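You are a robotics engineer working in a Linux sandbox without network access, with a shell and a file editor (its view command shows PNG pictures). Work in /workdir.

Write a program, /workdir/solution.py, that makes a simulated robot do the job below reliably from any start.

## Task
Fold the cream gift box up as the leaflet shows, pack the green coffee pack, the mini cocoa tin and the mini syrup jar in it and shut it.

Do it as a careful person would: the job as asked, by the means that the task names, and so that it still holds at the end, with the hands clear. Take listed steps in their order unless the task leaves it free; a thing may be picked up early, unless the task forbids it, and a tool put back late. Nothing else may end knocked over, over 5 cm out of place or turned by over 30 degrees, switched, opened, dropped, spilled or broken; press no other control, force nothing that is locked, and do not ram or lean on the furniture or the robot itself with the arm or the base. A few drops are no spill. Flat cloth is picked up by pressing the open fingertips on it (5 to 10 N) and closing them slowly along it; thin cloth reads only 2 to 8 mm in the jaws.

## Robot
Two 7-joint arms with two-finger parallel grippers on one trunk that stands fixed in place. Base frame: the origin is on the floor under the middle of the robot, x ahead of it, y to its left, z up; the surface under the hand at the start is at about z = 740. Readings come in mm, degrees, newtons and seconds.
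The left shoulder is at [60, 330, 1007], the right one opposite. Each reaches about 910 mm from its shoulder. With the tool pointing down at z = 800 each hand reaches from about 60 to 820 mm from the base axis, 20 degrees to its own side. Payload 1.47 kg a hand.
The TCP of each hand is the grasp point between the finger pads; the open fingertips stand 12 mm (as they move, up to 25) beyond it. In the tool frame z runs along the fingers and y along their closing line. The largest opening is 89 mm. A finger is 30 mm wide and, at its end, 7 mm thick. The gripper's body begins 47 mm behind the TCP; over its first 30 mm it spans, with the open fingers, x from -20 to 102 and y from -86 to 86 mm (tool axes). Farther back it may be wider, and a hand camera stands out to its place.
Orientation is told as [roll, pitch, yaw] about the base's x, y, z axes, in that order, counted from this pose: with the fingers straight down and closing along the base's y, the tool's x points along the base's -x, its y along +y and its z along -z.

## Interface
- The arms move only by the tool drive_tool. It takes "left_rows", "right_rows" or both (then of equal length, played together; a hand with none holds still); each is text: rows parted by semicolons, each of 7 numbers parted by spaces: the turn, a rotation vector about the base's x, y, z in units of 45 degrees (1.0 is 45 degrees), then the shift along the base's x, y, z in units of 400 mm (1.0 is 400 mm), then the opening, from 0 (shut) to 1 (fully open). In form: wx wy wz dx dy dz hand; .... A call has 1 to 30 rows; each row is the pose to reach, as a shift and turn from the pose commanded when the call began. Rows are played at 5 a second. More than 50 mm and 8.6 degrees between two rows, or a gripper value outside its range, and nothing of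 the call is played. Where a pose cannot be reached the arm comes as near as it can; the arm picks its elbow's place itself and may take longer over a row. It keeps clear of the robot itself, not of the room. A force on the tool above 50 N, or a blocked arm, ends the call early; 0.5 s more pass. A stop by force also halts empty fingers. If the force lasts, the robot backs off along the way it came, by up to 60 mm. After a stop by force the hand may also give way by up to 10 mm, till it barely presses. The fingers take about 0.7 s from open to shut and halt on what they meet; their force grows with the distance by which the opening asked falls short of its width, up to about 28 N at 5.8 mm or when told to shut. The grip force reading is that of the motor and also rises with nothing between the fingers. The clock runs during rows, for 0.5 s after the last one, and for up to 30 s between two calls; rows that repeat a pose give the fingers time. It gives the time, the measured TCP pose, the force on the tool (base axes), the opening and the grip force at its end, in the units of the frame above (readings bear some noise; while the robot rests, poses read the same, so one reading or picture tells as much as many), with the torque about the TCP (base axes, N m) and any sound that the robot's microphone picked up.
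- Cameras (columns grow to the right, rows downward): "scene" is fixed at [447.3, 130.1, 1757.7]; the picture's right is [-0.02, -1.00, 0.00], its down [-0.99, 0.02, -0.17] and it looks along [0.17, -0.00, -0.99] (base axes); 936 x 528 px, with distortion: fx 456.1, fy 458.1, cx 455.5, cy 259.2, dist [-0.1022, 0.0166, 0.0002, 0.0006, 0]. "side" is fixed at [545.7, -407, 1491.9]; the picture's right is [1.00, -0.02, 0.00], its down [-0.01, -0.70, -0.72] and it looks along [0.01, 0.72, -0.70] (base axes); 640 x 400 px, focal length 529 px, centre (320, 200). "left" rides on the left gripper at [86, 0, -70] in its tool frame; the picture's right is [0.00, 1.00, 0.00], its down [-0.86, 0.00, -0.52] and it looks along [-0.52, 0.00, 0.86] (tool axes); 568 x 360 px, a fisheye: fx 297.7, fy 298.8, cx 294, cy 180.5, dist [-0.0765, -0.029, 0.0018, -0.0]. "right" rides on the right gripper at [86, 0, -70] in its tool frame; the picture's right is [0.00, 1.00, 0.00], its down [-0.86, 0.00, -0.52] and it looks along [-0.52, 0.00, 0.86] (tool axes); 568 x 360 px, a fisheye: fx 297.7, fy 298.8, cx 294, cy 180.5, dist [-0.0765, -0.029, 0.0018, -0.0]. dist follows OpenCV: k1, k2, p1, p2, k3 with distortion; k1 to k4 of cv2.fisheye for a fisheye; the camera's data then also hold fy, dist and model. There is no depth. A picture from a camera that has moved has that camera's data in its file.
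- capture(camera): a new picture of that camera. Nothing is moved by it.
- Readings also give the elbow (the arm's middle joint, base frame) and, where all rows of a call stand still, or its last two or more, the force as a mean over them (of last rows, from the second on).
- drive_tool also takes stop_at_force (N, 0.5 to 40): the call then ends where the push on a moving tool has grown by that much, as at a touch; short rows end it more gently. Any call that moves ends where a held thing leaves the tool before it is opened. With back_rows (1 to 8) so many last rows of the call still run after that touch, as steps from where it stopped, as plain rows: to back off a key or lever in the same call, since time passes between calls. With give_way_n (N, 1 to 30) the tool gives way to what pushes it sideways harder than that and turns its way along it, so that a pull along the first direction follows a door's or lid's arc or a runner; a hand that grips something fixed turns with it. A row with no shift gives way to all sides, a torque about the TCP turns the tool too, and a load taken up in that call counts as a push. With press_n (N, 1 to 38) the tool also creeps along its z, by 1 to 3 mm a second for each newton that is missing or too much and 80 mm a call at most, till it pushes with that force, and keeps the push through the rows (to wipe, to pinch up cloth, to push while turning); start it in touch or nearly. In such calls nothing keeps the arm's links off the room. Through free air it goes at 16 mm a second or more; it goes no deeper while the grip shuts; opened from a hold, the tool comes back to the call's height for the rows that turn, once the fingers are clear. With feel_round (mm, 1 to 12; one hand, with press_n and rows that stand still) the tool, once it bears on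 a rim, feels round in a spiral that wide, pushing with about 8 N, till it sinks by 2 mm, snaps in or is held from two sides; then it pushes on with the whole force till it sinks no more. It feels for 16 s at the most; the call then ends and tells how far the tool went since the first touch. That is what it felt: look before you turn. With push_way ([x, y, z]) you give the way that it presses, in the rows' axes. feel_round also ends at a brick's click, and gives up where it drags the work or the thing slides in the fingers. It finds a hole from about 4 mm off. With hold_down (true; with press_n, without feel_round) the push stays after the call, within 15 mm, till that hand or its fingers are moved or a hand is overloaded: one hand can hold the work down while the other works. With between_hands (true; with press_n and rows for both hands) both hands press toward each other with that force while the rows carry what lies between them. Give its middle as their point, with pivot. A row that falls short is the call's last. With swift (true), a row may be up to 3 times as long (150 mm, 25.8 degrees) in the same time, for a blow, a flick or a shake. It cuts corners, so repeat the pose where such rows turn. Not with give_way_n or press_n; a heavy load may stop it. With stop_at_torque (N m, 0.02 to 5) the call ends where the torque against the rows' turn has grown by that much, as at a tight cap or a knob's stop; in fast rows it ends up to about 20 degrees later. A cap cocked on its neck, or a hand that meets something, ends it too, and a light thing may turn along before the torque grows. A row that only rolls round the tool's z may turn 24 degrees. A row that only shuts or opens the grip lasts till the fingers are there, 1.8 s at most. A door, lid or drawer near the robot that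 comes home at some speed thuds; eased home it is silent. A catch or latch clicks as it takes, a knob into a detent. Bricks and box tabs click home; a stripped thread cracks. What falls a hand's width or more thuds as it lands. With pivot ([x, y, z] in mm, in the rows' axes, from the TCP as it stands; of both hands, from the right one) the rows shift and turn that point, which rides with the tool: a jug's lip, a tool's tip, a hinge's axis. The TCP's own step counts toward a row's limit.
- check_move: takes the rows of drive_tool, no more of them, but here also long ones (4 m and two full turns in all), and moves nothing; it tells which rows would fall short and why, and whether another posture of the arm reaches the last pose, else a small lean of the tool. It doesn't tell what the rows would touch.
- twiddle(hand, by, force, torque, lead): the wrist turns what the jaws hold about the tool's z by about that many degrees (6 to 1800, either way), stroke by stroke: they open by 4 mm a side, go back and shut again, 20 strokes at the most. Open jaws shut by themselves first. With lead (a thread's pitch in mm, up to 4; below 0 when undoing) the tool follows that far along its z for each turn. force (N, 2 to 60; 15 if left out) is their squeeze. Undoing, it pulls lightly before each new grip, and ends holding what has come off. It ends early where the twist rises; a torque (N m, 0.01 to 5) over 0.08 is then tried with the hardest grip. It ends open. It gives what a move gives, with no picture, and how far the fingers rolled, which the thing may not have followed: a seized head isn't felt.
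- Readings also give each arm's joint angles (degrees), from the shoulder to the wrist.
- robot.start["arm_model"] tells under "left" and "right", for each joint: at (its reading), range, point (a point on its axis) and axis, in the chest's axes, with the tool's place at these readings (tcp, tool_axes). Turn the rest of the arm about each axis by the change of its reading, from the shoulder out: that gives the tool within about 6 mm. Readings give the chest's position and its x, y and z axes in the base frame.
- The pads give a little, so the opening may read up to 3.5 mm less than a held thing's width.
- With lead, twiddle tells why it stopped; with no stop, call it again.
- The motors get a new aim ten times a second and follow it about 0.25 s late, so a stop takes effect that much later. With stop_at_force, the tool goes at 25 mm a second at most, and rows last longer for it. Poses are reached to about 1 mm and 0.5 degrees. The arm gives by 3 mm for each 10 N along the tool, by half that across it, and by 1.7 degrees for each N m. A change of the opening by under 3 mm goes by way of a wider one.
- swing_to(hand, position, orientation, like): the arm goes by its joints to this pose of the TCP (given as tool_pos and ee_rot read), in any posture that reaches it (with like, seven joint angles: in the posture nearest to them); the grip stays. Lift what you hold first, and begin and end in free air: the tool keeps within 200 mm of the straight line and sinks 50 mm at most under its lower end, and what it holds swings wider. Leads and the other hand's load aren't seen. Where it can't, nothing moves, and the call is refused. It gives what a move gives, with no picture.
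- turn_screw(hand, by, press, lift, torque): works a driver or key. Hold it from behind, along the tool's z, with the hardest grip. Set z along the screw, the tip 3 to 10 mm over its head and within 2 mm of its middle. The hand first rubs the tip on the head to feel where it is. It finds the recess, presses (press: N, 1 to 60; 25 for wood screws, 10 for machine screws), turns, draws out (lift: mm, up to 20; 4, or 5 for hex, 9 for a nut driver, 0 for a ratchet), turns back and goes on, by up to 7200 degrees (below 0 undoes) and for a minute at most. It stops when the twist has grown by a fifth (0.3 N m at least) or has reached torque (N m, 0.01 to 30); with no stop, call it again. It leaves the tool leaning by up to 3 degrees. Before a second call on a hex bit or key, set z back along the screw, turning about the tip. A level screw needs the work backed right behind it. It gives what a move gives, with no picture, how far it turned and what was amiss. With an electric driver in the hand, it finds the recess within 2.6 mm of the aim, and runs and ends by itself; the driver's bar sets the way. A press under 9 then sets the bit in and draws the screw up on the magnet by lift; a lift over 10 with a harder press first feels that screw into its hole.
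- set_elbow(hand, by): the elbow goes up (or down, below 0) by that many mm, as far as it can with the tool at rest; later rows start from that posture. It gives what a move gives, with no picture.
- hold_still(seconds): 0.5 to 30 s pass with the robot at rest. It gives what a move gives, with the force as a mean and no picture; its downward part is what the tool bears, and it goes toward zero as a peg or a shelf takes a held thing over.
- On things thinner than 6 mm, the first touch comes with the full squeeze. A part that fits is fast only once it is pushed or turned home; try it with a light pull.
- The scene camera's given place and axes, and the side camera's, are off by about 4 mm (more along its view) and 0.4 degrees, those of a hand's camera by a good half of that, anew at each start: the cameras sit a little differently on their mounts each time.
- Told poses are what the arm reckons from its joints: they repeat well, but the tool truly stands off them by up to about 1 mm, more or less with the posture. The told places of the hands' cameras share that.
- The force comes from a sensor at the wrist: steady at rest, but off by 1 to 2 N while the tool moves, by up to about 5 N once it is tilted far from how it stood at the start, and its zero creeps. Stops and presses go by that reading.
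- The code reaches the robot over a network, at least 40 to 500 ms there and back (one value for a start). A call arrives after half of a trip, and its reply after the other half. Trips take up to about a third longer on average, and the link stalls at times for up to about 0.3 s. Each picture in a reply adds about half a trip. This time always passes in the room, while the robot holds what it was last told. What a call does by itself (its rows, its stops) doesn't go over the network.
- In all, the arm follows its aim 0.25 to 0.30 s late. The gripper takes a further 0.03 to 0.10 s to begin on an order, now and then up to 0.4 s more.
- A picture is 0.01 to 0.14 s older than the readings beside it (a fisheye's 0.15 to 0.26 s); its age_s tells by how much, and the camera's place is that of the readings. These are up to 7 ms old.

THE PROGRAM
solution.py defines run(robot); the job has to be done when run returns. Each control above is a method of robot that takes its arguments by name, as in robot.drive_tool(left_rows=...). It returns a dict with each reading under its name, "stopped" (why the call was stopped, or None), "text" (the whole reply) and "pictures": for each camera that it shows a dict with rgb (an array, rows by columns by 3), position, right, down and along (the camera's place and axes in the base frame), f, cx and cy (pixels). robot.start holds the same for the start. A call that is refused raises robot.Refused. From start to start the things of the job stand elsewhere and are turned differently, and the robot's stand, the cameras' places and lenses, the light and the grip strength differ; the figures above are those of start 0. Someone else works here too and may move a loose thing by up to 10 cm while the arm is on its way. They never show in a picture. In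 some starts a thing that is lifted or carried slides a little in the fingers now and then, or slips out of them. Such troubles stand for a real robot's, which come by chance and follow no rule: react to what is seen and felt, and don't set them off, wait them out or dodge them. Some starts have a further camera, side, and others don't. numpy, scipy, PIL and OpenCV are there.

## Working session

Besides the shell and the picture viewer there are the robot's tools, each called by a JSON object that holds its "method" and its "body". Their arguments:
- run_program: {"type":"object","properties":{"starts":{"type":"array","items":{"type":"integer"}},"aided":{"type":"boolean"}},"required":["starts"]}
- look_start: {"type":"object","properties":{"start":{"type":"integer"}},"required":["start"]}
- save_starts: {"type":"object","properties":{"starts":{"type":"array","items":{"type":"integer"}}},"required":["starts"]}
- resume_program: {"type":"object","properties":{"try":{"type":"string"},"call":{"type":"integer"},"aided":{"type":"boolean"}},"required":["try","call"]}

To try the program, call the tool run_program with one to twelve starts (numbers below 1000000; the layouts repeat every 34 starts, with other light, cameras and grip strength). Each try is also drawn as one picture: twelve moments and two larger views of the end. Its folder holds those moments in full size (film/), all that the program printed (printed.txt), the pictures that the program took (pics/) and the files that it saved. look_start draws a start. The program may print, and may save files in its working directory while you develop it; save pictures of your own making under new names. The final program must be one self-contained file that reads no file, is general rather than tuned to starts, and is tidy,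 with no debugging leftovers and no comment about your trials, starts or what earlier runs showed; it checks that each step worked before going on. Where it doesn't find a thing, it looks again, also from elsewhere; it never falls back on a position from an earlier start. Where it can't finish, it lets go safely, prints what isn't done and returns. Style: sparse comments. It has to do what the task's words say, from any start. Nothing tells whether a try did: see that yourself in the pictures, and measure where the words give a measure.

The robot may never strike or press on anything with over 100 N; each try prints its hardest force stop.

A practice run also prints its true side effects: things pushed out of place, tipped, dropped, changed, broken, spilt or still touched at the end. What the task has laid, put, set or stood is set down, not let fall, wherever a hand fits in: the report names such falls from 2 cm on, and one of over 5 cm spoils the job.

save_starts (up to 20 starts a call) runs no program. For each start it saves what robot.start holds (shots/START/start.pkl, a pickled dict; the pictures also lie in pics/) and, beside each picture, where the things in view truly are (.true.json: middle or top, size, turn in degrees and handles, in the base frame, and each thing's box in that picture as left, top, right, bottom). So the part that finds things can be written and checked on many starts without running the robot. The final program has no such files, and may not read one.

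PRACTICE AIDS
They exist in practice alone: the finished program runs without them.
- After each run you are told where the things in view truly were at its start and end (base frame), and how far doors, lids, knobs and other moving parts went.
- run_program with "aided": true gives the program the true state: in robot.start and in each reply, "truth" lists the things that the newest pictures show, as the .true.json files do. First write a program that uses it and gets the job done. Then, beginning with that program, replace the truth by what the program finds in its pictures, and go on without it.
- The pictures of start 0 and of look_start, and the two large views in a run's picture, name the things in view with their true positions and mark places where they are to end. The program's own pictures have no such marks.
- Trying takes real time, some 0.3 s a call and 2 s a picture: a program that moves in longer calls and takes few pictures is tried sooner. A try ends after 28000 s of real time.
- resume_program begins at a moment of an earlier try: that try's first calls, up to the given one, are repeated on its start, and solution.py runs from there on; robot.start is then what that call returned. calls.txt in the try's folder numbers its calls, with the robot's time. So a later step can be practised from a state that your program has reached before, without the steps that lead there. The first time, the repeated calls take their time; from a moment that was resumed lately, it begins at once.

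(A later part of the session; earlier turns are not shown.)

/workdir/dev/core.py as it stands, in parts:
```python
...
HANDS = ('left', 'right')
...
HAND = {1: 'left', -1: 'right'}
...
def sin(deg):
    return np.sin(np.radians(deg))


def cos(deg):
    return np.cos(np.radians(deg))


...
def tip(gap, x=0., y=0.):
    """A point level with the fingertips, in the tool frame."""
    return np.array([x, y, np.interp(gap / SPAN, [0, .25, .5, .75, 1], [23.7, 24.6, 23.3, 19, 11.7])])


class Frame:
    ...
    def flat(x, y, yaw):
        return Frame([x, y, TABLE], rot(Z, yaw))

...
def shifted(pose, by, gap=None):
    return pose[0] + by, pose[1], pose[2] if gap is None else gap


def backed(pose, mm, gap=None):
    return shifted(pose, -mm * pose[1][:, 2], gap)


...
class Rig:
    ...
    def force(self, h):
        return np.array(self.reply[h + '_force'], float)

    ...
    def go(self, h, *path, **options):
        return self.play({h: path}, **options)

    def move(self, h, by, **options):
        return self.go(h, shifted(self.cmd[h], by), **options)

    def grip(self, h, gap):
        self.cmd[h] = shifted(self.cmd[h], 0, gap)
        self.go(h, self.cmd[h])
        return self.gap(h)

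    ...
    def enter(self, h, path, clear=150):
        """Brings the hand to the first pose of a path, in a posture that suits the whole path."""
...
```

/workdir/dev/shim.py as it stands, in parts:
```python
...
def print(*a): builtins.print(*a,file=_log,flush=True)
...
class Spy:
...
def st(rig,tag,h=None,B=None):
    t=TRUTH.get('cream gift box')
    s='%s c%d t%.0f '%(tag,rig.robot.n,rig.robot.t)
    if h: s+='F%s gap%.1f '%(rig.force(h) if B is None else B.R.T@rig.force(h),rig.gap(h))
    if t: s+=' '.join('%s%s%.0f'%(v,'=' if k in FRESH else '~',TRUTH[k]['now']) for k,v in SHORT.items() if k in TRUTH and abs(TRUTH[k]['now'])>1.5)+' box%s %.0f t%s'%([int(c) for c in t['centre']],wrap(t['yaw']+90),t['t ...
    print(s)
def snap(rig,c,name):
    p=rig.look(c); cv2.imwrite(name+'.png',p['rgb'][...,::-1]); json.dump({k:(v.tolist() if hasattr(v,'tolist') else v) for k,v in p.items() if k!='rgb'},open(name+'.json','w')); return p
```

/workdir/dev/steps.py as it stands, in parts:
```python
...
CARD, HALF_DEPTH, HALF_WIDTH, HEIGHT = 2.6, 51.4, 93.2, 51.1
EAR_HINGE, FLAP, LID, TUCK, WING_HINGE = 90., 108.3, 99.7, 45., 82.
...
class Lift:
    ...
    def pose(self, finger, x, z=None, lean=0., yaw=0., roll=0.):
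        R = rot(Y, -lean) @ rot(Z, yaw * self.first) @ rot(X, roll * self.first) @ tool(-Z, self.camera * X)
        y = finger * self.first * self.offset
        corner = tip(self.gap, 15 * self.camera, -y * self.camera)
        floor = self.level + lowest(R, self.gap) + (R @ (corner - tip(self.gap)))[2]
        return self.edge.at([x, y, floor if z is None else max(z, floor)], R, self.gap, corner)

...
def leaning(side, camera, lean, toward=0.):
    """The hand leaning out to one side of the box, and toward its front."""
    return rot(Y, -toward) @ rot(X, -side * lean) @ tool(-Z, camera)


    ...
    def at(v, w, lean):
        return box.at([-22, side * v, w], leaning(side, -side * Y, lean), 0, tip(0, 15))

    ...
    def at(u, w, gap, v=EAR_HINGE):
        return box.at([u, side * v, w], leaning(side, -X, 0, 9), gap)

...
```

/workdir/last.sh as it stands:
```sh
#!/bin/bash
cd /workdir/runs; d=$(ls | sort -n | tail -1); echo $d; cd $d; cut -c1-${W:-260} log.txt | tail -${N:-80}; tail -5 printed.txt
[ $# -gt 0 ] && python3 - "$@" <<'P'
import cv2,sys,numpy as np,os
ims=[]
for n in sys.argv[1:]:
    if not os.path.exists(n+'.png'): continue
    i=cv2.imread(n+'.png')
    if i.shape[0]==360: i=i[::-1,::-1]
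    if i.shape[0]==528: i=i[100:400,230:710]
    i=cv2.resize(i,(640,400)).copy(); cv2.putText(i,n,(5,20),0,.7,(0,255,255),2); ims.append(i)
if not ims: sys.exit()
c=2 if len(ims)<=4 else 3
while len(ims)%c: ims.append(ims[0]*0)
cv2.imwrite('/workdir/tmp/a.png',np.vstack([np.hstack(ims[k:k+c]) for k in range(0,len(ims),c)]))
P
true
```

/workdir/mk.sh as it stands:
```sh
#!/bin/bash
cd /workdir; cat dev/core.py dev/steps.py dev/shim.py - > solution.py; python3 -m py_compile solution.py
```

```bash
cd /workdir/runs/032_start0; tail -30 calls.txt | cut -c1-150; tail -30 log.txt | cut -c1-250; ls; cd /workdir; ./last.sh t1 t2 t3 t4 >/dev/null; tail -30 solution.py
```

```text
104 173.7 s drive_tool
105 175.3 s drive_tool
106 176.7 s drive_tool
107 177.7 s drive_tool
108 177.8 s capture
109 180.4 s drive_tool
110 183.3 s drive_tool
111 185.8 s drive_tool
112 187.6 s drive_tool
113 187.7 s capture
114 189.4 s drive_tool
115 191.2 s swing_to
116 193.4 s drive_tool
117 194.7 s drive_tool
118 194.8 s capture
119 196.5 s drive_tool
120 197.5 s drive_tool
121 198.3 s drive_tool
122 198.4 s capture
123 199.6 s drive_tool
124 199.7 s capture
125 201.0 s drive_tool
126 201.1 s capture
127 202.3 s drive_tool
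128 202.4 s capture
129 203.5 s drive_tool
130 203.6 s capture
131 204.7 s drive_tool
132 204.7 s capture
133 204.9 s capture
took 2.9
handed c22 t151 F[0.  0.  1.5] gap2.9 F=89 B=66 Lfe=84 Lbe=75 Lo=36 box[465, -15, 742] 0 t0
   swing right [ -67.  -27.   54.  136.   63.   88. -128.] [ -61.  -23.   49.  136.   60.   85. -127.] 158.7
   enter right 75
rear c26 t165 F[-1.  -1.4  1. ] gap0.0 F=89 B=68 Lfe=83 Lbe=75 Lo=36 Rbe=149 box[465, -15, 742] 0 t0
   ! call 27  {'taken': ''}
front c29 t172 F[ 0.3 -1.1  0.6] gap0.0 F=89 B~66 Lfe=83 Lbe=75 Lo=36 Rfe=153 Rbe=76 box[465, -15, 742] 0 t0
under c33 t178 F[-0.3 -0.4  0.5] gap0.0 F=59 B=67 Lfe=79 Lbe=75 Lo=36 Rfe=77 Rbe~76 box[473, -15, 769] 0 t31
   ! call 34  {'taken': ''}
lowered c35 t180 F[-0.6 -0.8  0.6] gap0.0 F=58 B~67 Lfe=79 Lbe=75 Lo=36 Rfe=77 Rbe=76 Ro=11 Rt=6 Ri=5 box[466, -16, 742] 0 t0
risen c36 t183 F[-0.8 -1.1  0.2] gap0.0 F=58 B~67 Lfe=79 Lbe=75 Lo=36 Rfe=86 Rbe=86 Ro=84 Rt=8 Ri=7 box[465, -16, 742] 0 t0
rest c38 t188 F[-0.2  0.1  0.7] gap0.0 F=89 B=66 Lfe=83 Lbe=75 Lo=35 Rfe=83 Rbe~86 Ro=36 box[465, -17, 742] 0 t0
   ! call 39  {'taken': ''}
   swing right [ -17.  -14.   42.  128.    7.   55. -158.] [ -14.  -14.   40.  128.    6.   54. -157.] 191.2
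   enter right 42
astride c43 t195 F[-0.7  0.2  0.2] gap29.9 F=89 B~66 Lfe=84 Lbe=75 Lo=35 Rfe=84 Rbe=76 Ro=36 box[465, -16, 742] 0 t0
   ! call 44  {'taken': ''}
pinched c47 t198 F[-0.4 -0.9  1. ] gap3.2 F=90 B~66 Lfe=84 Lbe=75 Lo=35 Rfe=91 Rbe=91 Ro=36 box[465, -16, 741] 0 t0
   ! call 48  {'taken': ''}
   ! call 50  {'taken': ''}
drag [  3.8 -89.3  25.8] c50 t200 F[-2.8 -3.  14.5] gap3.2 F=90 B~66 Lfe=84 Lbe=75 Lo=35 Rfe=93 Rbe=93 Ro=36 box[465, -16, 741] 0 t0
   ! call 52  {'taken': ''}
drag [  4.  -86.8  25.3] c52 t201 F[-3.5 -2.8 25.2] gap3.5 F=90 B~66 Lfe=85 Lbe=75 Lo=35 Rfe=96 Rbe=96 Ro=36 box[465, -16, 741] 0 t0
   ! call 54  {'taken': ''}
drag [  3.  -89.   18.3] c54 t202 F[-2.4 -4.  24.8] gap3.2 F=91 B~66 Lfe=86 Lbe=75 Lo=35 Rfe=93 Rbe=92 Ro=36 box[465, -16, 741] 0 t0
   ! call 56  {'taken': ''}
drag [  2.2 -88.6  14. ] c56 t204 F[-3.7 -5.4 24.4] gap3.2 F=91 B~66 Lfe=86 Lbe=75 Lo=35 Rfe=92 Rbe=92 Ro=36 box[464, -16, 741] 0 t0
   ! call 58  {'taken': ''}
drag [  1.6 -88.8   9.7] c58 t205 F[-3.6 -5.4 24.8] gap3.2 F=92 B~66 Lfe=86 Lbe=76 Lo=32 Rfe=92 Rbe=92 Ro=36 box[464, -16, 741] 0 t0
   ! call 59  {'taken': ''}
calls.txt
film
film.png
joints.txt
left1.json
left1.png
left2.json
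left2.png
left3.json
left3.png
log.txt
pics
printed.txt
right1.json
right1.png
right2.json
right2.png
right3.json
right3.png
solution.py
t1.json
t1.png
t2.json
t2.png
t3.json
t3.png
t4.json
t4.png
            s.n+=1; r=getattr(s.r,name)(**kw); s.note(r)
            if name=='swing_to': print('   swing',kw['hand'],np.array(kw['like']).round(),np.array(r[kw['hand']+'_joint angles']).round(),r['t'])
            return r
        return f
PIV={'front wall':(-51.4,0),'back wall':(51.4,0),'left outer wall':(0,93.2),'right outer wall':(0,-93.2),'cream gift box':(0,0)}
def truebox():
    t=TRUTH['cream gift box']; P=[];Q=[]
    for k,uv in PIV.items():
        if k in FRESH: P.append(uv); Q.append(FRESH[k].get('pivot',FRESH[k]['centre'])[:2])
    yaw=t['yaw']+90
    if len(P)<3: return Frame.flat(*t['centre'][:2],yaw)
    P=np.array(P,float);Q=np.array(Q,float); p=P-P.mean(0); q=Q-Q.mean(0)
    y2=np.degrees(np.arctan2((p[:,0]*q[:,1]-p[:,1]*q[:,0]).sum(),(p*q).sum())); yaw=yaw+np.clip(wrap(y2-yaw),-.5,.5)*.7
    return Frame.flat(*(Q.mean(0)-rot(Z,yaw)[:2,:2]@P.mean(0)),yaw)
SHORT={'front wall':'F','back wall':'B','lid':'lid','tuck flap':'tuck'}
for s_,S_ in(('left','L'),('right','R')): SHORT.update({s_+' front ear':S_+'fe',s_+' back ear':S_+'be',s_+' outer wall':S_+'o',s_+' wall top':S_+'t',s_+' inner wall':S_+'i',s_+' lid wing':S_+'w'})
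def st(rig,tag,h=None,B=None):
    t=TRUTH.get('cream gift box')
    s='%s c%d t%.0f '%(tag,rig.robot.n,rig.robot.t)
    if h: s+='F%s gap%.1f '%(rig.force(h) if B is None else B.R.T@rig.force(h),rig.gap(h))
    if t: s+=' '.join('%s%s%.0f'%(v,'=' if k in FRESH else '~',TRUTH[k]['now']) for k,v in SHORT.items() if k in TRUTH and abs(TRUTH[k]['now'])>1.5)+' box%s %.0f t%s'%([int(c) for c in t['centre']],wrap(t['yaw']+90),t['tilt'])
    print(s)
def snap(rig,c,name):
    p=rig.look(c); cv2.imwrite(name+'.png',p['rgb'][...,::-1]); json.dump({k:(v.tolist() if hasattr(v,'tolist') else v) for k,v in p.items() if k!='rgb'},open(name+'.json','w')); return p
def run(robot):
    rig=Rig(Spy(robot)); rig.wall,rig.leaflet=499,800
    B=Frame.flat(465,-16,0)
    rig.cmd['right']=front_grip(B,-60,90,-1,0)
    B=Frame.flat(465,-15,0)
    fold_ears(rig,B,1); raise_flap(rig,B,1); take_front(rig,B,1); fold_ears(rig,B,-1); raise_flap(rig,B,-1); take_ears(rig,B,-1)
```

View /workdir/tmp/a.png

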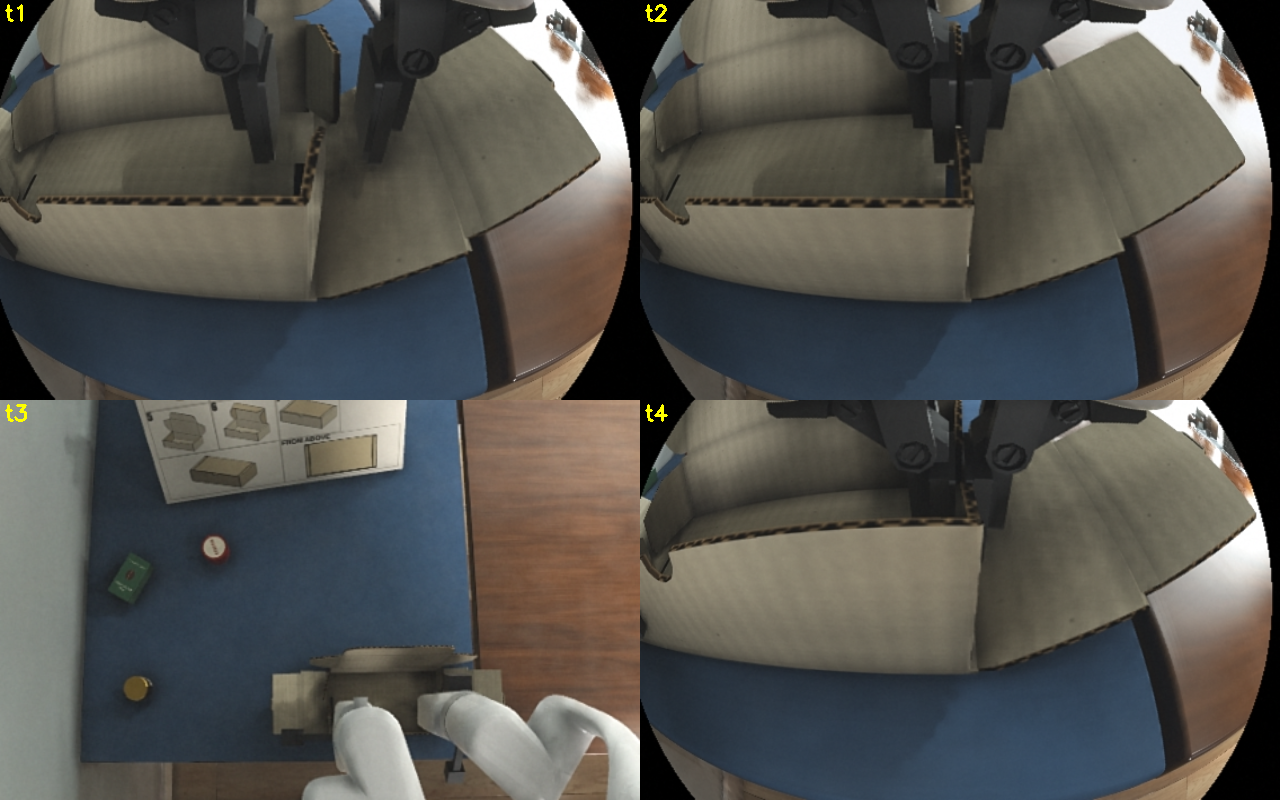

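```bash
cd /workdir/runs/031_start0; awk '/^def run/,0' solution.py; tail -40 log.txt | cut -c1-220; tail -3 ../032_start0/joints.txt
```

```text
def run(robot):
    rig=Rig(Spy(robot)); rig.wall,rig.leaflet=499,800
    B=Frame.flat(465,-16,0)
    rig.cmd['right']=front_grip(B,-60,90,-1,0)
    fold_side(rig,Frame.flat(465,-14.5,0),1,-61.5,70)
   ! call 0  {'taken': ''}
   swing left [-82. -47.  65. 137.  81. 107. 139.] [-79. -43.  65. 137.  79. 103. 139.] 112.3
   enter left 20
rear80 c4 t118 F[-1.   0.5  0.6] gap0.0 F=89 B~70 Lbe=79 box[466, -14, 742] 0 t0
   ! call 5  {'taken': ''}
rear140 c6 t119 F[-1.5  0.4  0.9] gap0.0 F=89 B=68 Lbe=149 box[466, -15, 742] 0 t0
   ! call 7  {'taken': ''}
rear rest c8 t123 F[-1.1 -0.2  0.5] gap0.0 F=89 B=65 Lbe~149 box[465, -14, 742] 0 t0
front140 c9 t126 F[-0.4  0.4  0.4] gap0.0 F=89 B=66 Lfe=154 Lbe=75 box[465, -14, 742] 0 t0
   ! call 10  {'taken': ''}
front rest c11 t129 F[-0.9 -0.2  0.4] gap0.0 F=89 B=66 Lfe=79 Lbe~75 box[465, -14, 742] 0 t0
under c13 t132 F[-1.3  0.   0.6] gap0.0 F=63 B~66 Lfe=79 Lbe=75 box[471, -15, 765] 0 t27
   ! call 14  {'taken': ''}
lowered c15 t134 F[-1.   0.1 -0.1] gap0.0 F=63 B~66 Lfe=79 Lbe=75 Lo=11 Lt=6 Li=6 box[466, -15, 742] 0 t0
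45 c16 t135 F[-1.3  0.1 -0.5] gap0.0 F=63 B~66 Lfe=79 Lbe=75 Lo=39 Lt=8 Li=7 box[466, -15, 742] 0 t0
75 c17 t137 F[-0.4  1.1  0.2] gap0.0 F=63 B~66 Lfe=79 Lbe=80 Lo=70 Lt=6 Li=6 box[466, -15, 742] 0 t0
risen c18 t139 F[-0.1  1.   0.5] gap0.0 F=90 B~66 Lfe=89 Lbe=87 Lo=86 Lt=5 Li=4 box[465, -16, 742] 0 t0
   ! call 19  {'taken': ''}
   ! call 20  {'taken': ''}
over c21 t140 F[-0.9  1.3  0.7] gap9.3 F=89 B~66 Lfe=90 Lbe=91 Lo=90 Lt=12 Li=10 box[466, -16, 742] 0 t0
over c22 t141 F[-0.3  1.3  2.7] gap19.7 F=90 B~66 Lfe=90 Lbe=92 Lo=90 Lt=29 Li=14 box[466, -16, 742] 0 t0
over c23 t142 F[0.3 0.1 3.2] gap28.1 F=90 B~66 Lfe=90 Lbe=95 Lo=90 Lt=48 Li=13 box[465, -16, 741] 0 t0
over c24 t143 F[-0.3 -0.5  3.7] gap36.0 F=90 B~66 Lfe=89 Lbe=97 Lo=89 Lt=64 Li=19 box[465, -16, 741] 0 t0
over c25 t144 F[0.  0.  3.2] gap36.0 F=90 B~66 Lfe=89 Lbe=96 Lo=88 Lt=68 Li=26 box[465, -16, 741] 0 t0
   ! call 26  {'taken': ''}
down c27 t145 F[-0.5 -0.2  5. ] gap36.5 F=90 B=65 Lfe=90 Lbe=98 Lo=90 Lt=57 Li=57 box[465, -16, 741] 0 t0
down c28 t146 F[ 0.2 -1.   4.2] gap36.5 F=90 B=65 Lfe=89 Lbe=92 Lo=90 Lt=48 Li=86 box[465, -15, 741] 0 t0
down c29 t147 F[-1.  -2.6  6.8] gap36.8 F=90 B=65 Lfe=89 Lbe=88 Lo=88 Lt=45 Li=99 box[465, -15, 741] 0 t0
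   ! call 30  {'taken': ''}
shut c31 t149 F[-1.1 -1.9  5.2] gap29.6 F=90 B=65 Lfe=89 Lbe=89 Lo=89 Lt=40 Li=107 box[465, -14, 741] 0 t0
shut c32 t150 F[-0.4 -5.8  4.1] gap28.4 F=90 B=65 Lfe=89 Lbe=89 Lo=89 Lt=38 Li=110 box[465, -14, 741] 0 t0
shut c33 t151 F[-0.7 -8.3  6. ] gap28.4 F=90 B=65 Lfe=89 Lbe=89 Lo=89 Lt=37 Li=111 box[465, -12, 742] 0 t0
shut c34 t152 F[-0.9 -9.9  6. ] gap28.4 F=90 B=65 Lfe=89 Lbe=89 Lo=89 Lt=36 Li=111 box[465, -11, 742] 0 t0
shut c35 t153 F[-0.9 -9.9  6.1] gap28.4 F=90 B=65 Lfe=89 Lbe=89 Lo=89 Lt=36 Li=111 box[465, -11, 742] 0 t0
   ! call 36  {'taken': ''}
[53, [-69.8, -53.7, 103.7, 126.1, 64.7, 60.5, 85.7], [413.7, 44.8, 779.2], [-0.7, 0.1, -89.9], [24.0, 84.0, 1169.9], [3.6, -0.7, 2.9], 2.9, [-6.6, 17.4, 34.7, 136.0, -35.3, 24.7, -122.2], [464.0, -104.0, 781.7], [0.1, -9.8, -0.1], [191.2, -315.0, 1273.8], [-2.4, -4.0, 24.8], 3.2]
[55, [-69.9, -53.6, 103.7, 126.0, 64.7, 60.7, 85.8], [413.4, 44.8, 779.2], [-0.8, 0.1, -89.8], [24.0, 83.8, 1171.0], [3.8, -0.8, 2.4], 3.2, [-6.0, 18.2, 34.0, 135.8, -36.4, 24.5, -121.4], [463.2, -103.6, 777.4], [0.0, -9.6, 0.0], [194.9, -314.8, 1272.1], [-3.7, -5.4, 24.4], 3.2]
[57, [-70.0, -53.6, 103.7, 125.9, 64.6, 60.8, 85.8], [413.4, 44.9, 779.2], [-1.0, 0.1, -89.7], [25.0, 83.9, 1170.9], [3.3, -0.8, 3.3], 3.2, [-5.4, 18.7, 33.3, 135.8, -37.5, 24.0, -120.4], [462.6, -103.8, 773.1], [0.0, -9.7, 0.0], [198.0, -314.1, 1270.1], [-3.6, -5.4, 24.8], 3.2]
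```

```bash
cd /workdir; cat >> dev/steps.py <<'E'


def roll_over(rig, box, side):
    """Stands a side wall up, rolls its inner wall over the ears and squeezes it home."""
    h = HAND[side]

    def heel(a, r, lean):
        return box.at([-12, side * (HALF_WIDTH + r * cos(a)), r * sin(a)], leaning(side, -X, lean, 8), 0,
                      tip(0, 0, -side * 13) - 10 * Z)

    def inner(v, w, lean, gap, u=-12):
        return box.at([u, side * v, w], leaning(side, -X, lean, 8), gap, tip(gap, 0, -side * (gap / 2 + 3)))

    def astride(gap):
        return box.at([-4, side * (EAR_HINGE - .25 * max(gap - 10, 0)), 18], leaning(side, -X, 0, 8), gap)

    rise = [heel(*k) for k in ((25, 130, 30), (30, 105, 32), (45, 96, 34), (60, 96, 32), (75, 96, 28), (88, 96, 25))]
    over = [inner(90 - r * sin(a) + 5 * cos(a), 54 + r * cos(a), lean, gap) for a, r, lean, gap in
            ((20, 38, 20, 10), (40, 35, 15, 20), (60, 31, 10, 28), (80, 28, 5, 36), (90, 27, 0, 36))]
    rig.enter(h, rise + over + [astride(36)], clear=170)
    for p in rise:
        rig.go(h, p, step=14)
        st(rig,'rise',h)
    snap(rig,h,h+'r1')
    for p in over:
        rig.go(h, p, step=10)
        st(rig,'over',h)
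    for w in (42, 30, 18):
        rig.go(h, inner(63, w, 0, 36, -4), step=10)
        st(rig,'down',h)
    snap(rig,h,h+'r2'); snap(rig,'side',h+'r3')
    for gap in (28, 20, 14, 10, 0):
        rig.go(h, astride(gap), astride(gap), step=4)
        st(rig,'shut',h)
    snap(rig,h,h+'r4')
E
./mk.sh <<'E'
def run(robot):
    rig=Rig(Spy(robot)); rig.wall,rig.leaflet=499,800
    B=Frame.flat(464.5,-16,0)
    rig.cmd['right']=shifted(rig.cmd['right'],-3*Z,0)
    rig.cmd['left']=shifted(rig.cmd['left'],0,0)
    rig.go('right',rig.cmd['right'])
    print(rig.cmd['right'][0],rig.pose('right')[0]); st(rig,'relax','right')
    p=rig.pose('right')
    for k in range(4):
        f=rig.force('right')
        if f[2]<9: break
        rig.move('right',Z*(f[2]-6)/2.6); st(rig,'relax','right')
    rig.grip('left',24); rig.go('left',backed(rig.cmd['left'],90))
    snap(rig,'side','s0'); st(rig,'free','right')
    roll_over(rig,B,1)
    rig.grip('right',30); rig.go('right',backed(rig.cmd['right'],90))
    snap(rig,'side','s1'); st(rig,'free','left')
    roll_over(rig,B,-1)
    for h in HANDS:
        rig.grip(h,30); rig.go(h,backed(rig.cmd[h],90))
    snap(rig,'side','s2'); st(rig,'free','left')
E
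```

```text
(no output)
```

{"method": "resume_program", "body": {"try": "032_start0", "call": 133, "aided": true}}

```text
start 0: the program crashed; ended at 271 s after 58 calls; force stops 0; side effects: gift left side is still touched; gift left inner is still touched; picture: runs/033_start0/film.png
truly, at the start (base frame, mm): cream gift box middle [500.0, 100.0, 741.0], turned -89.0 degrees; green coffee pack middle [675.0, 408.0, 756.0], turned -120.0 degrees; cream gift box inside top [504.0, 100.0, 743.0], turned -89.0 degrees; mini cocoa tin middle [722.0, 264.0, 758.0], turned 23.0 degrees; mini syrup jar middle [490.0, 388.0, 760.0], turned 74.0 degrees; cream gift box right front ear middle [428.0, -14.0, 741.0], turned to -0.0 degrees (shut 90.0, open 0.0); cream gift box right outer wall middle [503.0, -19.0, 741.0], turned to -0.0 degrees (shut 90.0, open 0.0); cream gift box front wall middle [424.0, 98.0, 741.0], turned to 0.0 degrees (shut 90.0, open 0.0); cream gift box right wall top middle [504.0, -48.0, 741.0], turned to -0.0 degrees (shut 90.0, open 0.0); cream gift box right inner wall middle [505.0, -76.0, 741.0], turned to 0.0 degrees (shut 90.0, open 0.0); cream gift box right back ear middle [579.0, -10.0, 741.0], turned to 0.0 degrees (shut 90.0, open 0.0); cream gift box back wall middle [577.0, 102.0, 741.0], turned to -0.0 degrees (shut 90.0, open 0.0); cream gift box left front ear middle [422.0, 210.0, 741.0], turned to -0.0 degrees (shut 90.0, open 0.0); cream gift box left outer wall middle [497.0, 219.0, 741.0], turned to -0.0 degrees (shut 90.0, open 0.0); cream gift box right lid wing middle [656.0, 3.0, 741.0], turned to 0.0 degrees (shut 90.0, open 0.0); cream gift box lid middle [653.0, 104.0, 741.0], turned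 to -0.0 degrees (shut 90.0, open 0.0)
truly, at the end (base frame, mm): cream gift box middle [463.0, -16.0, 741.0], turned -90.0 degrees; green coffee pack middle [675.0, 408.0, 756.0], turned -120.0 degrees; cream gift box inside top [467.0, -16.0, 743.0], turned -90.0 degrees; mini cocoa tin middle [722.0, 264.0, 758.0], turned 23.0 degrees; mini syrup jar middle [490.0, 388.0, 760.0], turned 74.0 degrees; cream gift box left wall top middle [462.0, 74.0, 793.0], turned to 80.4 degrees (shut 90.0, open 0.0); cream gift box right wall top middle [463.0, -106.0, 794.0], turned to 69.9 degrees (shut 90.0, open 0.0); cream gift box right inner wall middle [463.0, -103.0, 770.0], turned to 108.4 degrees (shut 90.0, open 0.0); cream gift box left inner wall middle [462.0, 71.0, 769.0], turned to 100.0 degrees (shut 90.0, open 0.0); cream gift box right outer wall middle [463.0, -110.0, 767.0], turned to 89.7 degrees (shut 90.0, open 0.0); cream gift box left outer wall middle [462.0, 77.0, 767.0], turned to 89.6 degrees (shut 90.0, open 0.0); cream gift box right front ear middle [430.0, -106.0, 768.0], turned to 89.4 degrees (shut 90.0, open 0.0); cream gift box left front ear middle [430.0, 74.0, 768.0], turned to 89.4 degrees (shut 90.0, open 0.0); cream gift box left back ear middle [493.0, 74.0, 767.0], turned to 89.4 degrees (shut 90.0, open 0.0); cream gift box right back ear middle [494.0, -106.0, 767.0], turned to 89.4 degrees (shut 90.0, open 0.0); cream gift box left lid wing middle [522.0, 84.0, 843.0], turned to 0.8 degrees (shut 90.0, open 0.0)
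truly, parts that move: cream gift box right front ear turns from 90 (shut) to 0 (open) degrees: -0 at the start, -0 to 153.4 on the way, 89.4 at the end; cream gift box right outer wall turns from 90 (shut) to 0 (open) degrees: -0 at the start, -0 to 90.5 on the way, 89.7 at the end; cream gift box front wall turns from 90 (shut) to 0 (open) degrees: 0 at the start, 0 to 91.7 on the way, 82.4 at the end; cream gift box right wall top turns from 90 (shut) to 0 (open) degrees: -0 at the start, -0 to 88.5 on the way, 69.9 at the end; cream gift box right inner wall turns from 90 (shut) to 0 (open) degrees: 0 at the start, 0 to 108.4 on the way, 108.4 at the end; cream gift box right back ear turns from 90 (shut) to 0 (open) degrees: 0 at the start, -0.7 to 149.2 on the way, 89.4 at the end; cream gift box back wall turns from 90 (shut) to 0 (open) degrees: -0 at the start, -0 to 86.3 on the way, 85.9 at the end; cream gift box left front ear turns from 90 (shut) to 0 (open) degrees: -0 at the start, -0 to 155.1 on the way, 89.4 at the end
Traceback (most recent call last):
  File "solution.py", line 651, in run
    roll_over(rig,B,-1)
    ~~~~~~~~~^^^^^^^^^^
  File "solution.py", line 584, in roll_over
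    rig.go(h, astride(gap), astride(gap), step=4)
    ~~~~~~^^^^^^^^^^^^^^^^^^^^^^^^^^^^^^^^^^^^^^^
  File "solution.py", line 235, in go
    return self.play({h: path}, **options)
           ~~~~~~~~~^^^^^^^^^^^^^^^^^^^^^^
  File "solution.py", line 220, in play
    raise Trouble('a move was stopped: ' + stopped)
<run_path>.Trouble: a move was stopped: stopped in row 3 (right hand): the held thing left the tool; the commanded pose is now the measured one
```

```bash
cd /workdir; ./last.sh s0 leftr1 leftr2 leftr3 leftr4 s1 rightr2 rightr4 s2 | grep -v "taken': ''}"
```

```text
033_start0
[ 462.8 -103.9  769.9] [ 462.7 -104.   772.2]
relax c1 t206 F[-3.2 -4.5 22.9] gap3.2 F=92 Lfe=86 Lbe=76 Lo=29 Rfe=92 Rbe=92 Ro=36 box[464, -15, 741] 0 t0
relax c2 t207 F[ 1.4 -2.1  9.4] gap3.2 F=91 Lfe=85 Lbe=76 Lo=28 Rfe=91 Rbe=91 Ro=36 box[464, -15, 742] 0 t0
relax c3 t207 F[ 1.4 -2.1  5.7] gap3.2 F=91 Lfe=85 Lbe=75 Lo=29 Rfe=91 Rbe=91 Ro=36 box[464, -16, 742] 0 t0
free c6 t210 F[ 0.1 -1.8  6.6] gap3.2 F=91 B=86 Lfe=85 Lbe~75 Lo~29 Rfe=90 Rbe=90 Ro=36 box[463, -15, 741] 0 t0
   swing left [-81. -56.  61. 134.  74.  99. 137.] [-78. -52.  60. 135.  72.  95. 138.] 213.7
   enter left 23
rise c10 t217 F[-0.5 -0.3  0.4] gap0.0 F=91 B=86 Lfe~85 Lbe~75 Lo=29 Rfe=90 Rbe=90 Ro=36 box[463, -14, 741] 0 t0
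rise c11 t218 F[-0.8  0.   0.1] gap0.0 F=91 B=86 Lfe~85 Lbe~75 Lo=31 Lt=2 Li=2 Rfe=90 Rbe=90 Ro=36 box[463, -14, 741] 0 t0
rise c12 t219 F[-0.2  0.1 -0.2] gap0.0 F=91 B~86 Lfe=87 Lbe~75 Lo=46 Lt=2 Li=2 Rfe=90 Rbe=90 Ro=36 box[463, -14, 742] 0 t0
rise c13 t220 F[-0.4  0.   0. ] gap0.0 F~91 B~86 Lfe=88 Lbe~75 Lo=60 Lt=2 Li=2 Rfe=90 Rbe=90 Ro=36 box[463, -14, 742] 0 t0
rise c14 t221 F[-0.2  0.3  0.1] gap0.0 F~91 B~86 Lfe=88 Lbe~75 Lo=75 Lt=3 Li=3 Rfe=90 Rbe=90 Ro=36 box[463, -14, 742] 0 t0
rise c15 t222 F[-0.6  0.5  0.2] gap0.0 F~91 B~86 Lfe=89 Lbe=89 Lo=88 Lt=4 Li=4 Rfe=90 Rbe=90 Ro=36 box[462, -14, 742] 0 t0
over c17 t223 F[0.1 2.2 0.1] gap9.6 F~91 B~86 Lfe=90 Lbe=90 Lo=90 Lt=13 Li=11 Rfe=90 Rbe=90 Ro=36 box[462, -14, 742] 0 t1
over c18 t224 F[-0.3  1.4  1.8] gap19.7 F~91 B~86 Lfe=90 Lbe=90 Lo=90 Lt=31 Li=13 Rfe=90 Rbe=90 Ro=36 box[462, -15, 741] 0 t0
over c19 t225 F[ 0.1 -0.5  2.7] gap28.7 F~91 B~86 Lfe=90 Lbe=90 Lo=90 Lt=53 Li=13 Rfe=90 Rbe=90 Ro=36 box[462, -15, 741] 0 t0
over c20 t226 F[-0.8 -0.3  1.9] gap35.7 F~91 B~86 Lfe=89 Lbe=89 Lo=88 Lt=76 Li=12 Rfe=90 Rbe=90 Ro=36 box[462, -15, 741] 0 t0
over c21 t227 F[-0.5 -0.3  1.8] gap35.7 F~91 B~86 Lfe=89 Lbe=89 Lo=88 Lt=84 Li=11 Rfe=90 Rbe=90 Ro=36 box[462, -15, 741] 0 t0
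down c22 t228 F[-1.7 -0.8  2.9] gap36.0 F~91 B~86 Lfe=89 Lbe=89 Lo=88 Lt=98 Li=16 Rfe=90 Rbe=90 Ro=36 box[462, -15, 741] 0 t0
down c23 t229 F[-0.1 -0.8  2.6] gap36.0 F~91 B~86 Lfe=89 Lbe=90 Lo=88 Lt=98 Li=36 Rfe=90 Rbe=90 Ro=36 box[462, -15, 741] 0 t0
down c24 t230 F[ 0.2 -1.4  1.5] gap36.0 F~91 B~86 Lfe=89 Lbe=90 Lo=88 Lt=98 Li=48 Rfe=90 Rbe=90 Ro=35 box[462, -14, 741] 0 t0
shut c27 t231 F[ 0.2 -2.6 -0.2] gap28.1 F~91 B~86 Lfe=89 Lbe=90 Lo=89 Lt=98 Li=54 Rfe=90 Rbe=90 Ro=35 box[462, -14, 741] 0 t0
shut c28 t232 F[ 0.1 -0.4 -0.2] gap22.9 F~91 B~86 Lfe=89 Lbe=89 Lo=89 Lt=97 Li=62 Rfe=90 Rbe=90 Ro=35 box[462, -14, 742] 0 t0
shut c29 t234 F[-0.7  2.5  2.4] gap15.7 F~91 B~86 Lfe=89 Lbe=89 Lo=89 Lt=76 Li=95 Rfe=90 Rbe=90 Ro=34 box[462, -14, 741] 0 t0
shut c30 t236 F[-0.2  3.5  1.6] gap9.9 F~91 B~86 Lfe=90 Lbe=90 Lo=90 Lt=79 Li=100 Rfe=90 Rbe=90 Ro=34 box[462, -15, 741] 0 t0
   ! call 31  {'heard': 'click'}
shut c31 t242 F[-0.6  3.4  2. ] gap9.6 F~91 B~86 Lfe=90 Lbe=90 Lo=90 Lt=80 Li=100 Rfe=90 Rbe=90 Ro=34 box[462, -15, 741] 0 t0
free c35 t245 F[ 0.8 -0.1  2.7] gap9.6 F=82 B~86 Lfe=89 Lbe=89 Lo=90 Lt=80 Li=100 Rfe=77 Rbe=77 Ro~21 box[463, -17, 741] 0 t0
   swing right [  76.  -56.  -66.  140.  -27.   55. -154.] [  76.  -55.  -66.  140.  -27.   55. -154.] 249.6
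   enter right 50
rise c39 t253 F[-0.4 -0.1  0.7] gap0.0 F=82 B=86 Lfe=89 Lbe=89 Lo=90 Lt=80 Li=100 Rfe~77 Rbe~77 Ro=29 box[463, -17, 741] 0 t0
rise c40 t254 F[-0.2  0.   0. ] gap0.0 F=82 B=86 Lfe=89 Lbe=89 Lo=90 Lt=80 Li=100 Rfe~77 Rbe~77 Ro=32 box[463, -17, 741] 0 t0
rise c41 t255 F[-0.4 -0.3  0.6] gap0.0 F=82 B~86 Lfe=89 Lbe=89 Lo=90 Lt=80 Li=100 Rfe=79 Rbe~77 Ro=46 Rt=2 Ri=2 box[463, -17, 742] 0 t0
rise c42 t256 F[-0.2 -0.9  0.3] gap0.0 F~82 B~86 Lfe=89 Lbe=89 Lo=90 Lt=80 Li=100 Rfe=83 Rbe~77 Ro=60 Rt=2 Ri=2 box[463, -17, 741] 0 t0
rise c43 t257 F[-0.4 -0.1  0.6] gap0.0 F~82 B~86 Lfe=89 Lbe=89 Lo=90 Lt=80 Li=100 Rfe=86 Rbe~77 Ro=74 Rt=3 Ri=3 box[463, -17, 741] 0 t0
rise c44 t258 F[-0.5 -0.4  0. ] gap0.0 F~82 B~86 Lfe=89 Lbe=89 Lo=90 Lt=80 Li=100 Rfe=89 Rbe~77 Ro=87 Rt=4 Ri=4 box[463, -17, 742] 0 t0
over c46 t259 F[-0.2 -2.   0.1] gap9.9 F~82 B~86 Lfe=90 Lbe=90 Lo=90 Lt=80 Li=100 Rfe=90 Rbe~77 Ro=90 Rt=13 Ri=10 box[462, -17, 743] 0 t1
over c47 t260 F[ 0.2 -1.   1.7] gap20.3 F~82 B~86 Lfe=90 Lbe=90 Lo=90 Lt=80 Li=100 Rfe=90 Rbe=90 Ro=90 Rt=28 Ri=13 box[462, -16, 741] 0 t0
over c48 t261 F[-0.4 -0.4  2.6] gap27.5 F~82 B~86 Lfe=89 Lbe=90 Lo=90 Lt=80 Li=100 Rfe=90 Rbe=90 Ro=90 Rt=55 Ri=12 box[462, -16, 741] 0 t0
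over c49 t262 F[-1.2  0.7  2.7] gap36.0 F~82 B~86 Lfe=89 Lbe=89 Lo=90 Lt=80 Li=100 Rfe=90 Rbe=90 Ro=90 Rt=77 Ri=10 box[462, -17, 741] 0 t0
over c50 t263 F[-0.7  0.4  2.8] gap36.0 F~82 B~86 Lfe=89 Lbe=89 Lo=90 Lt=80 Li=100 Rfe=90 Rbe=90 Ro=90 Rt=83 Ri=12 box[462, -17, 741] 0 t0
down c51 t264 F[-1.9  1.   2.7] gap36.0 F~82 B~86 Lfe=89 Lbe=89 Lo=90 Lt=80 Li=100 Rfe=90 Rbe=90 Ro=90 Rt=87 Ri=35 box[463, -17, 741] 0 t0
down c52 t265 F[-0.3  1.2  2.8] gap36.0 F~82 B~86 Lfe=89 Lbe=89 Lo=90 Lt=80 Li=100 Rfe=89 Rbe=89 Ro=90 Rt=88 Ri=50 box[463, -17, 741] 0 t0
down c53 t266 F[-1.1  1.2  1.6] gap36.0 F~82 B~86 Lfe=89 Lbe=89 Lo=90 Lt=80 Li=100 Rfe=89 Rbe=89 Ro=90 Rt=88 Ri=62 box[463, -17, 741] 0 t0
shut c56 t267 F[-0.7  2.   0.6] gap28.4 F~82 B~86 Lfe=89 Lbe=89 Lo=90 Lt=80 Li=100 Rfe=89 Rbe=89 Ro=89 Rt=88 Ri=67 box[463, -18, 741] 0 t0
shut c57 t268 F[-0.1  1.1  0.7] gap21.2 F~82 B~86 Lfe=89 Lbe=89 Lo=90 Lt=80 Li=100 Rfe=89 Rbe=89 Ro=89 Rt=88 Ri=75 box[463, -18, 742] 0 t0
   ! call 58 stopped in row 3 (right hand): the held thing left the tool; the commanded pose is now the {}
    return self.play({h: path}, **options)
           ~~~~~~~~~^^^^^^^^^^^^^^^^^^^^^^
  File "solution.py", line 220, in play
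    raise Trouble('a move was stopped: ' + stopped)
<run_path>.Trouble: a move was stopped: stopped in row 3 (right hand): the held thing left the tool; the commanded pose is now the measured one
```

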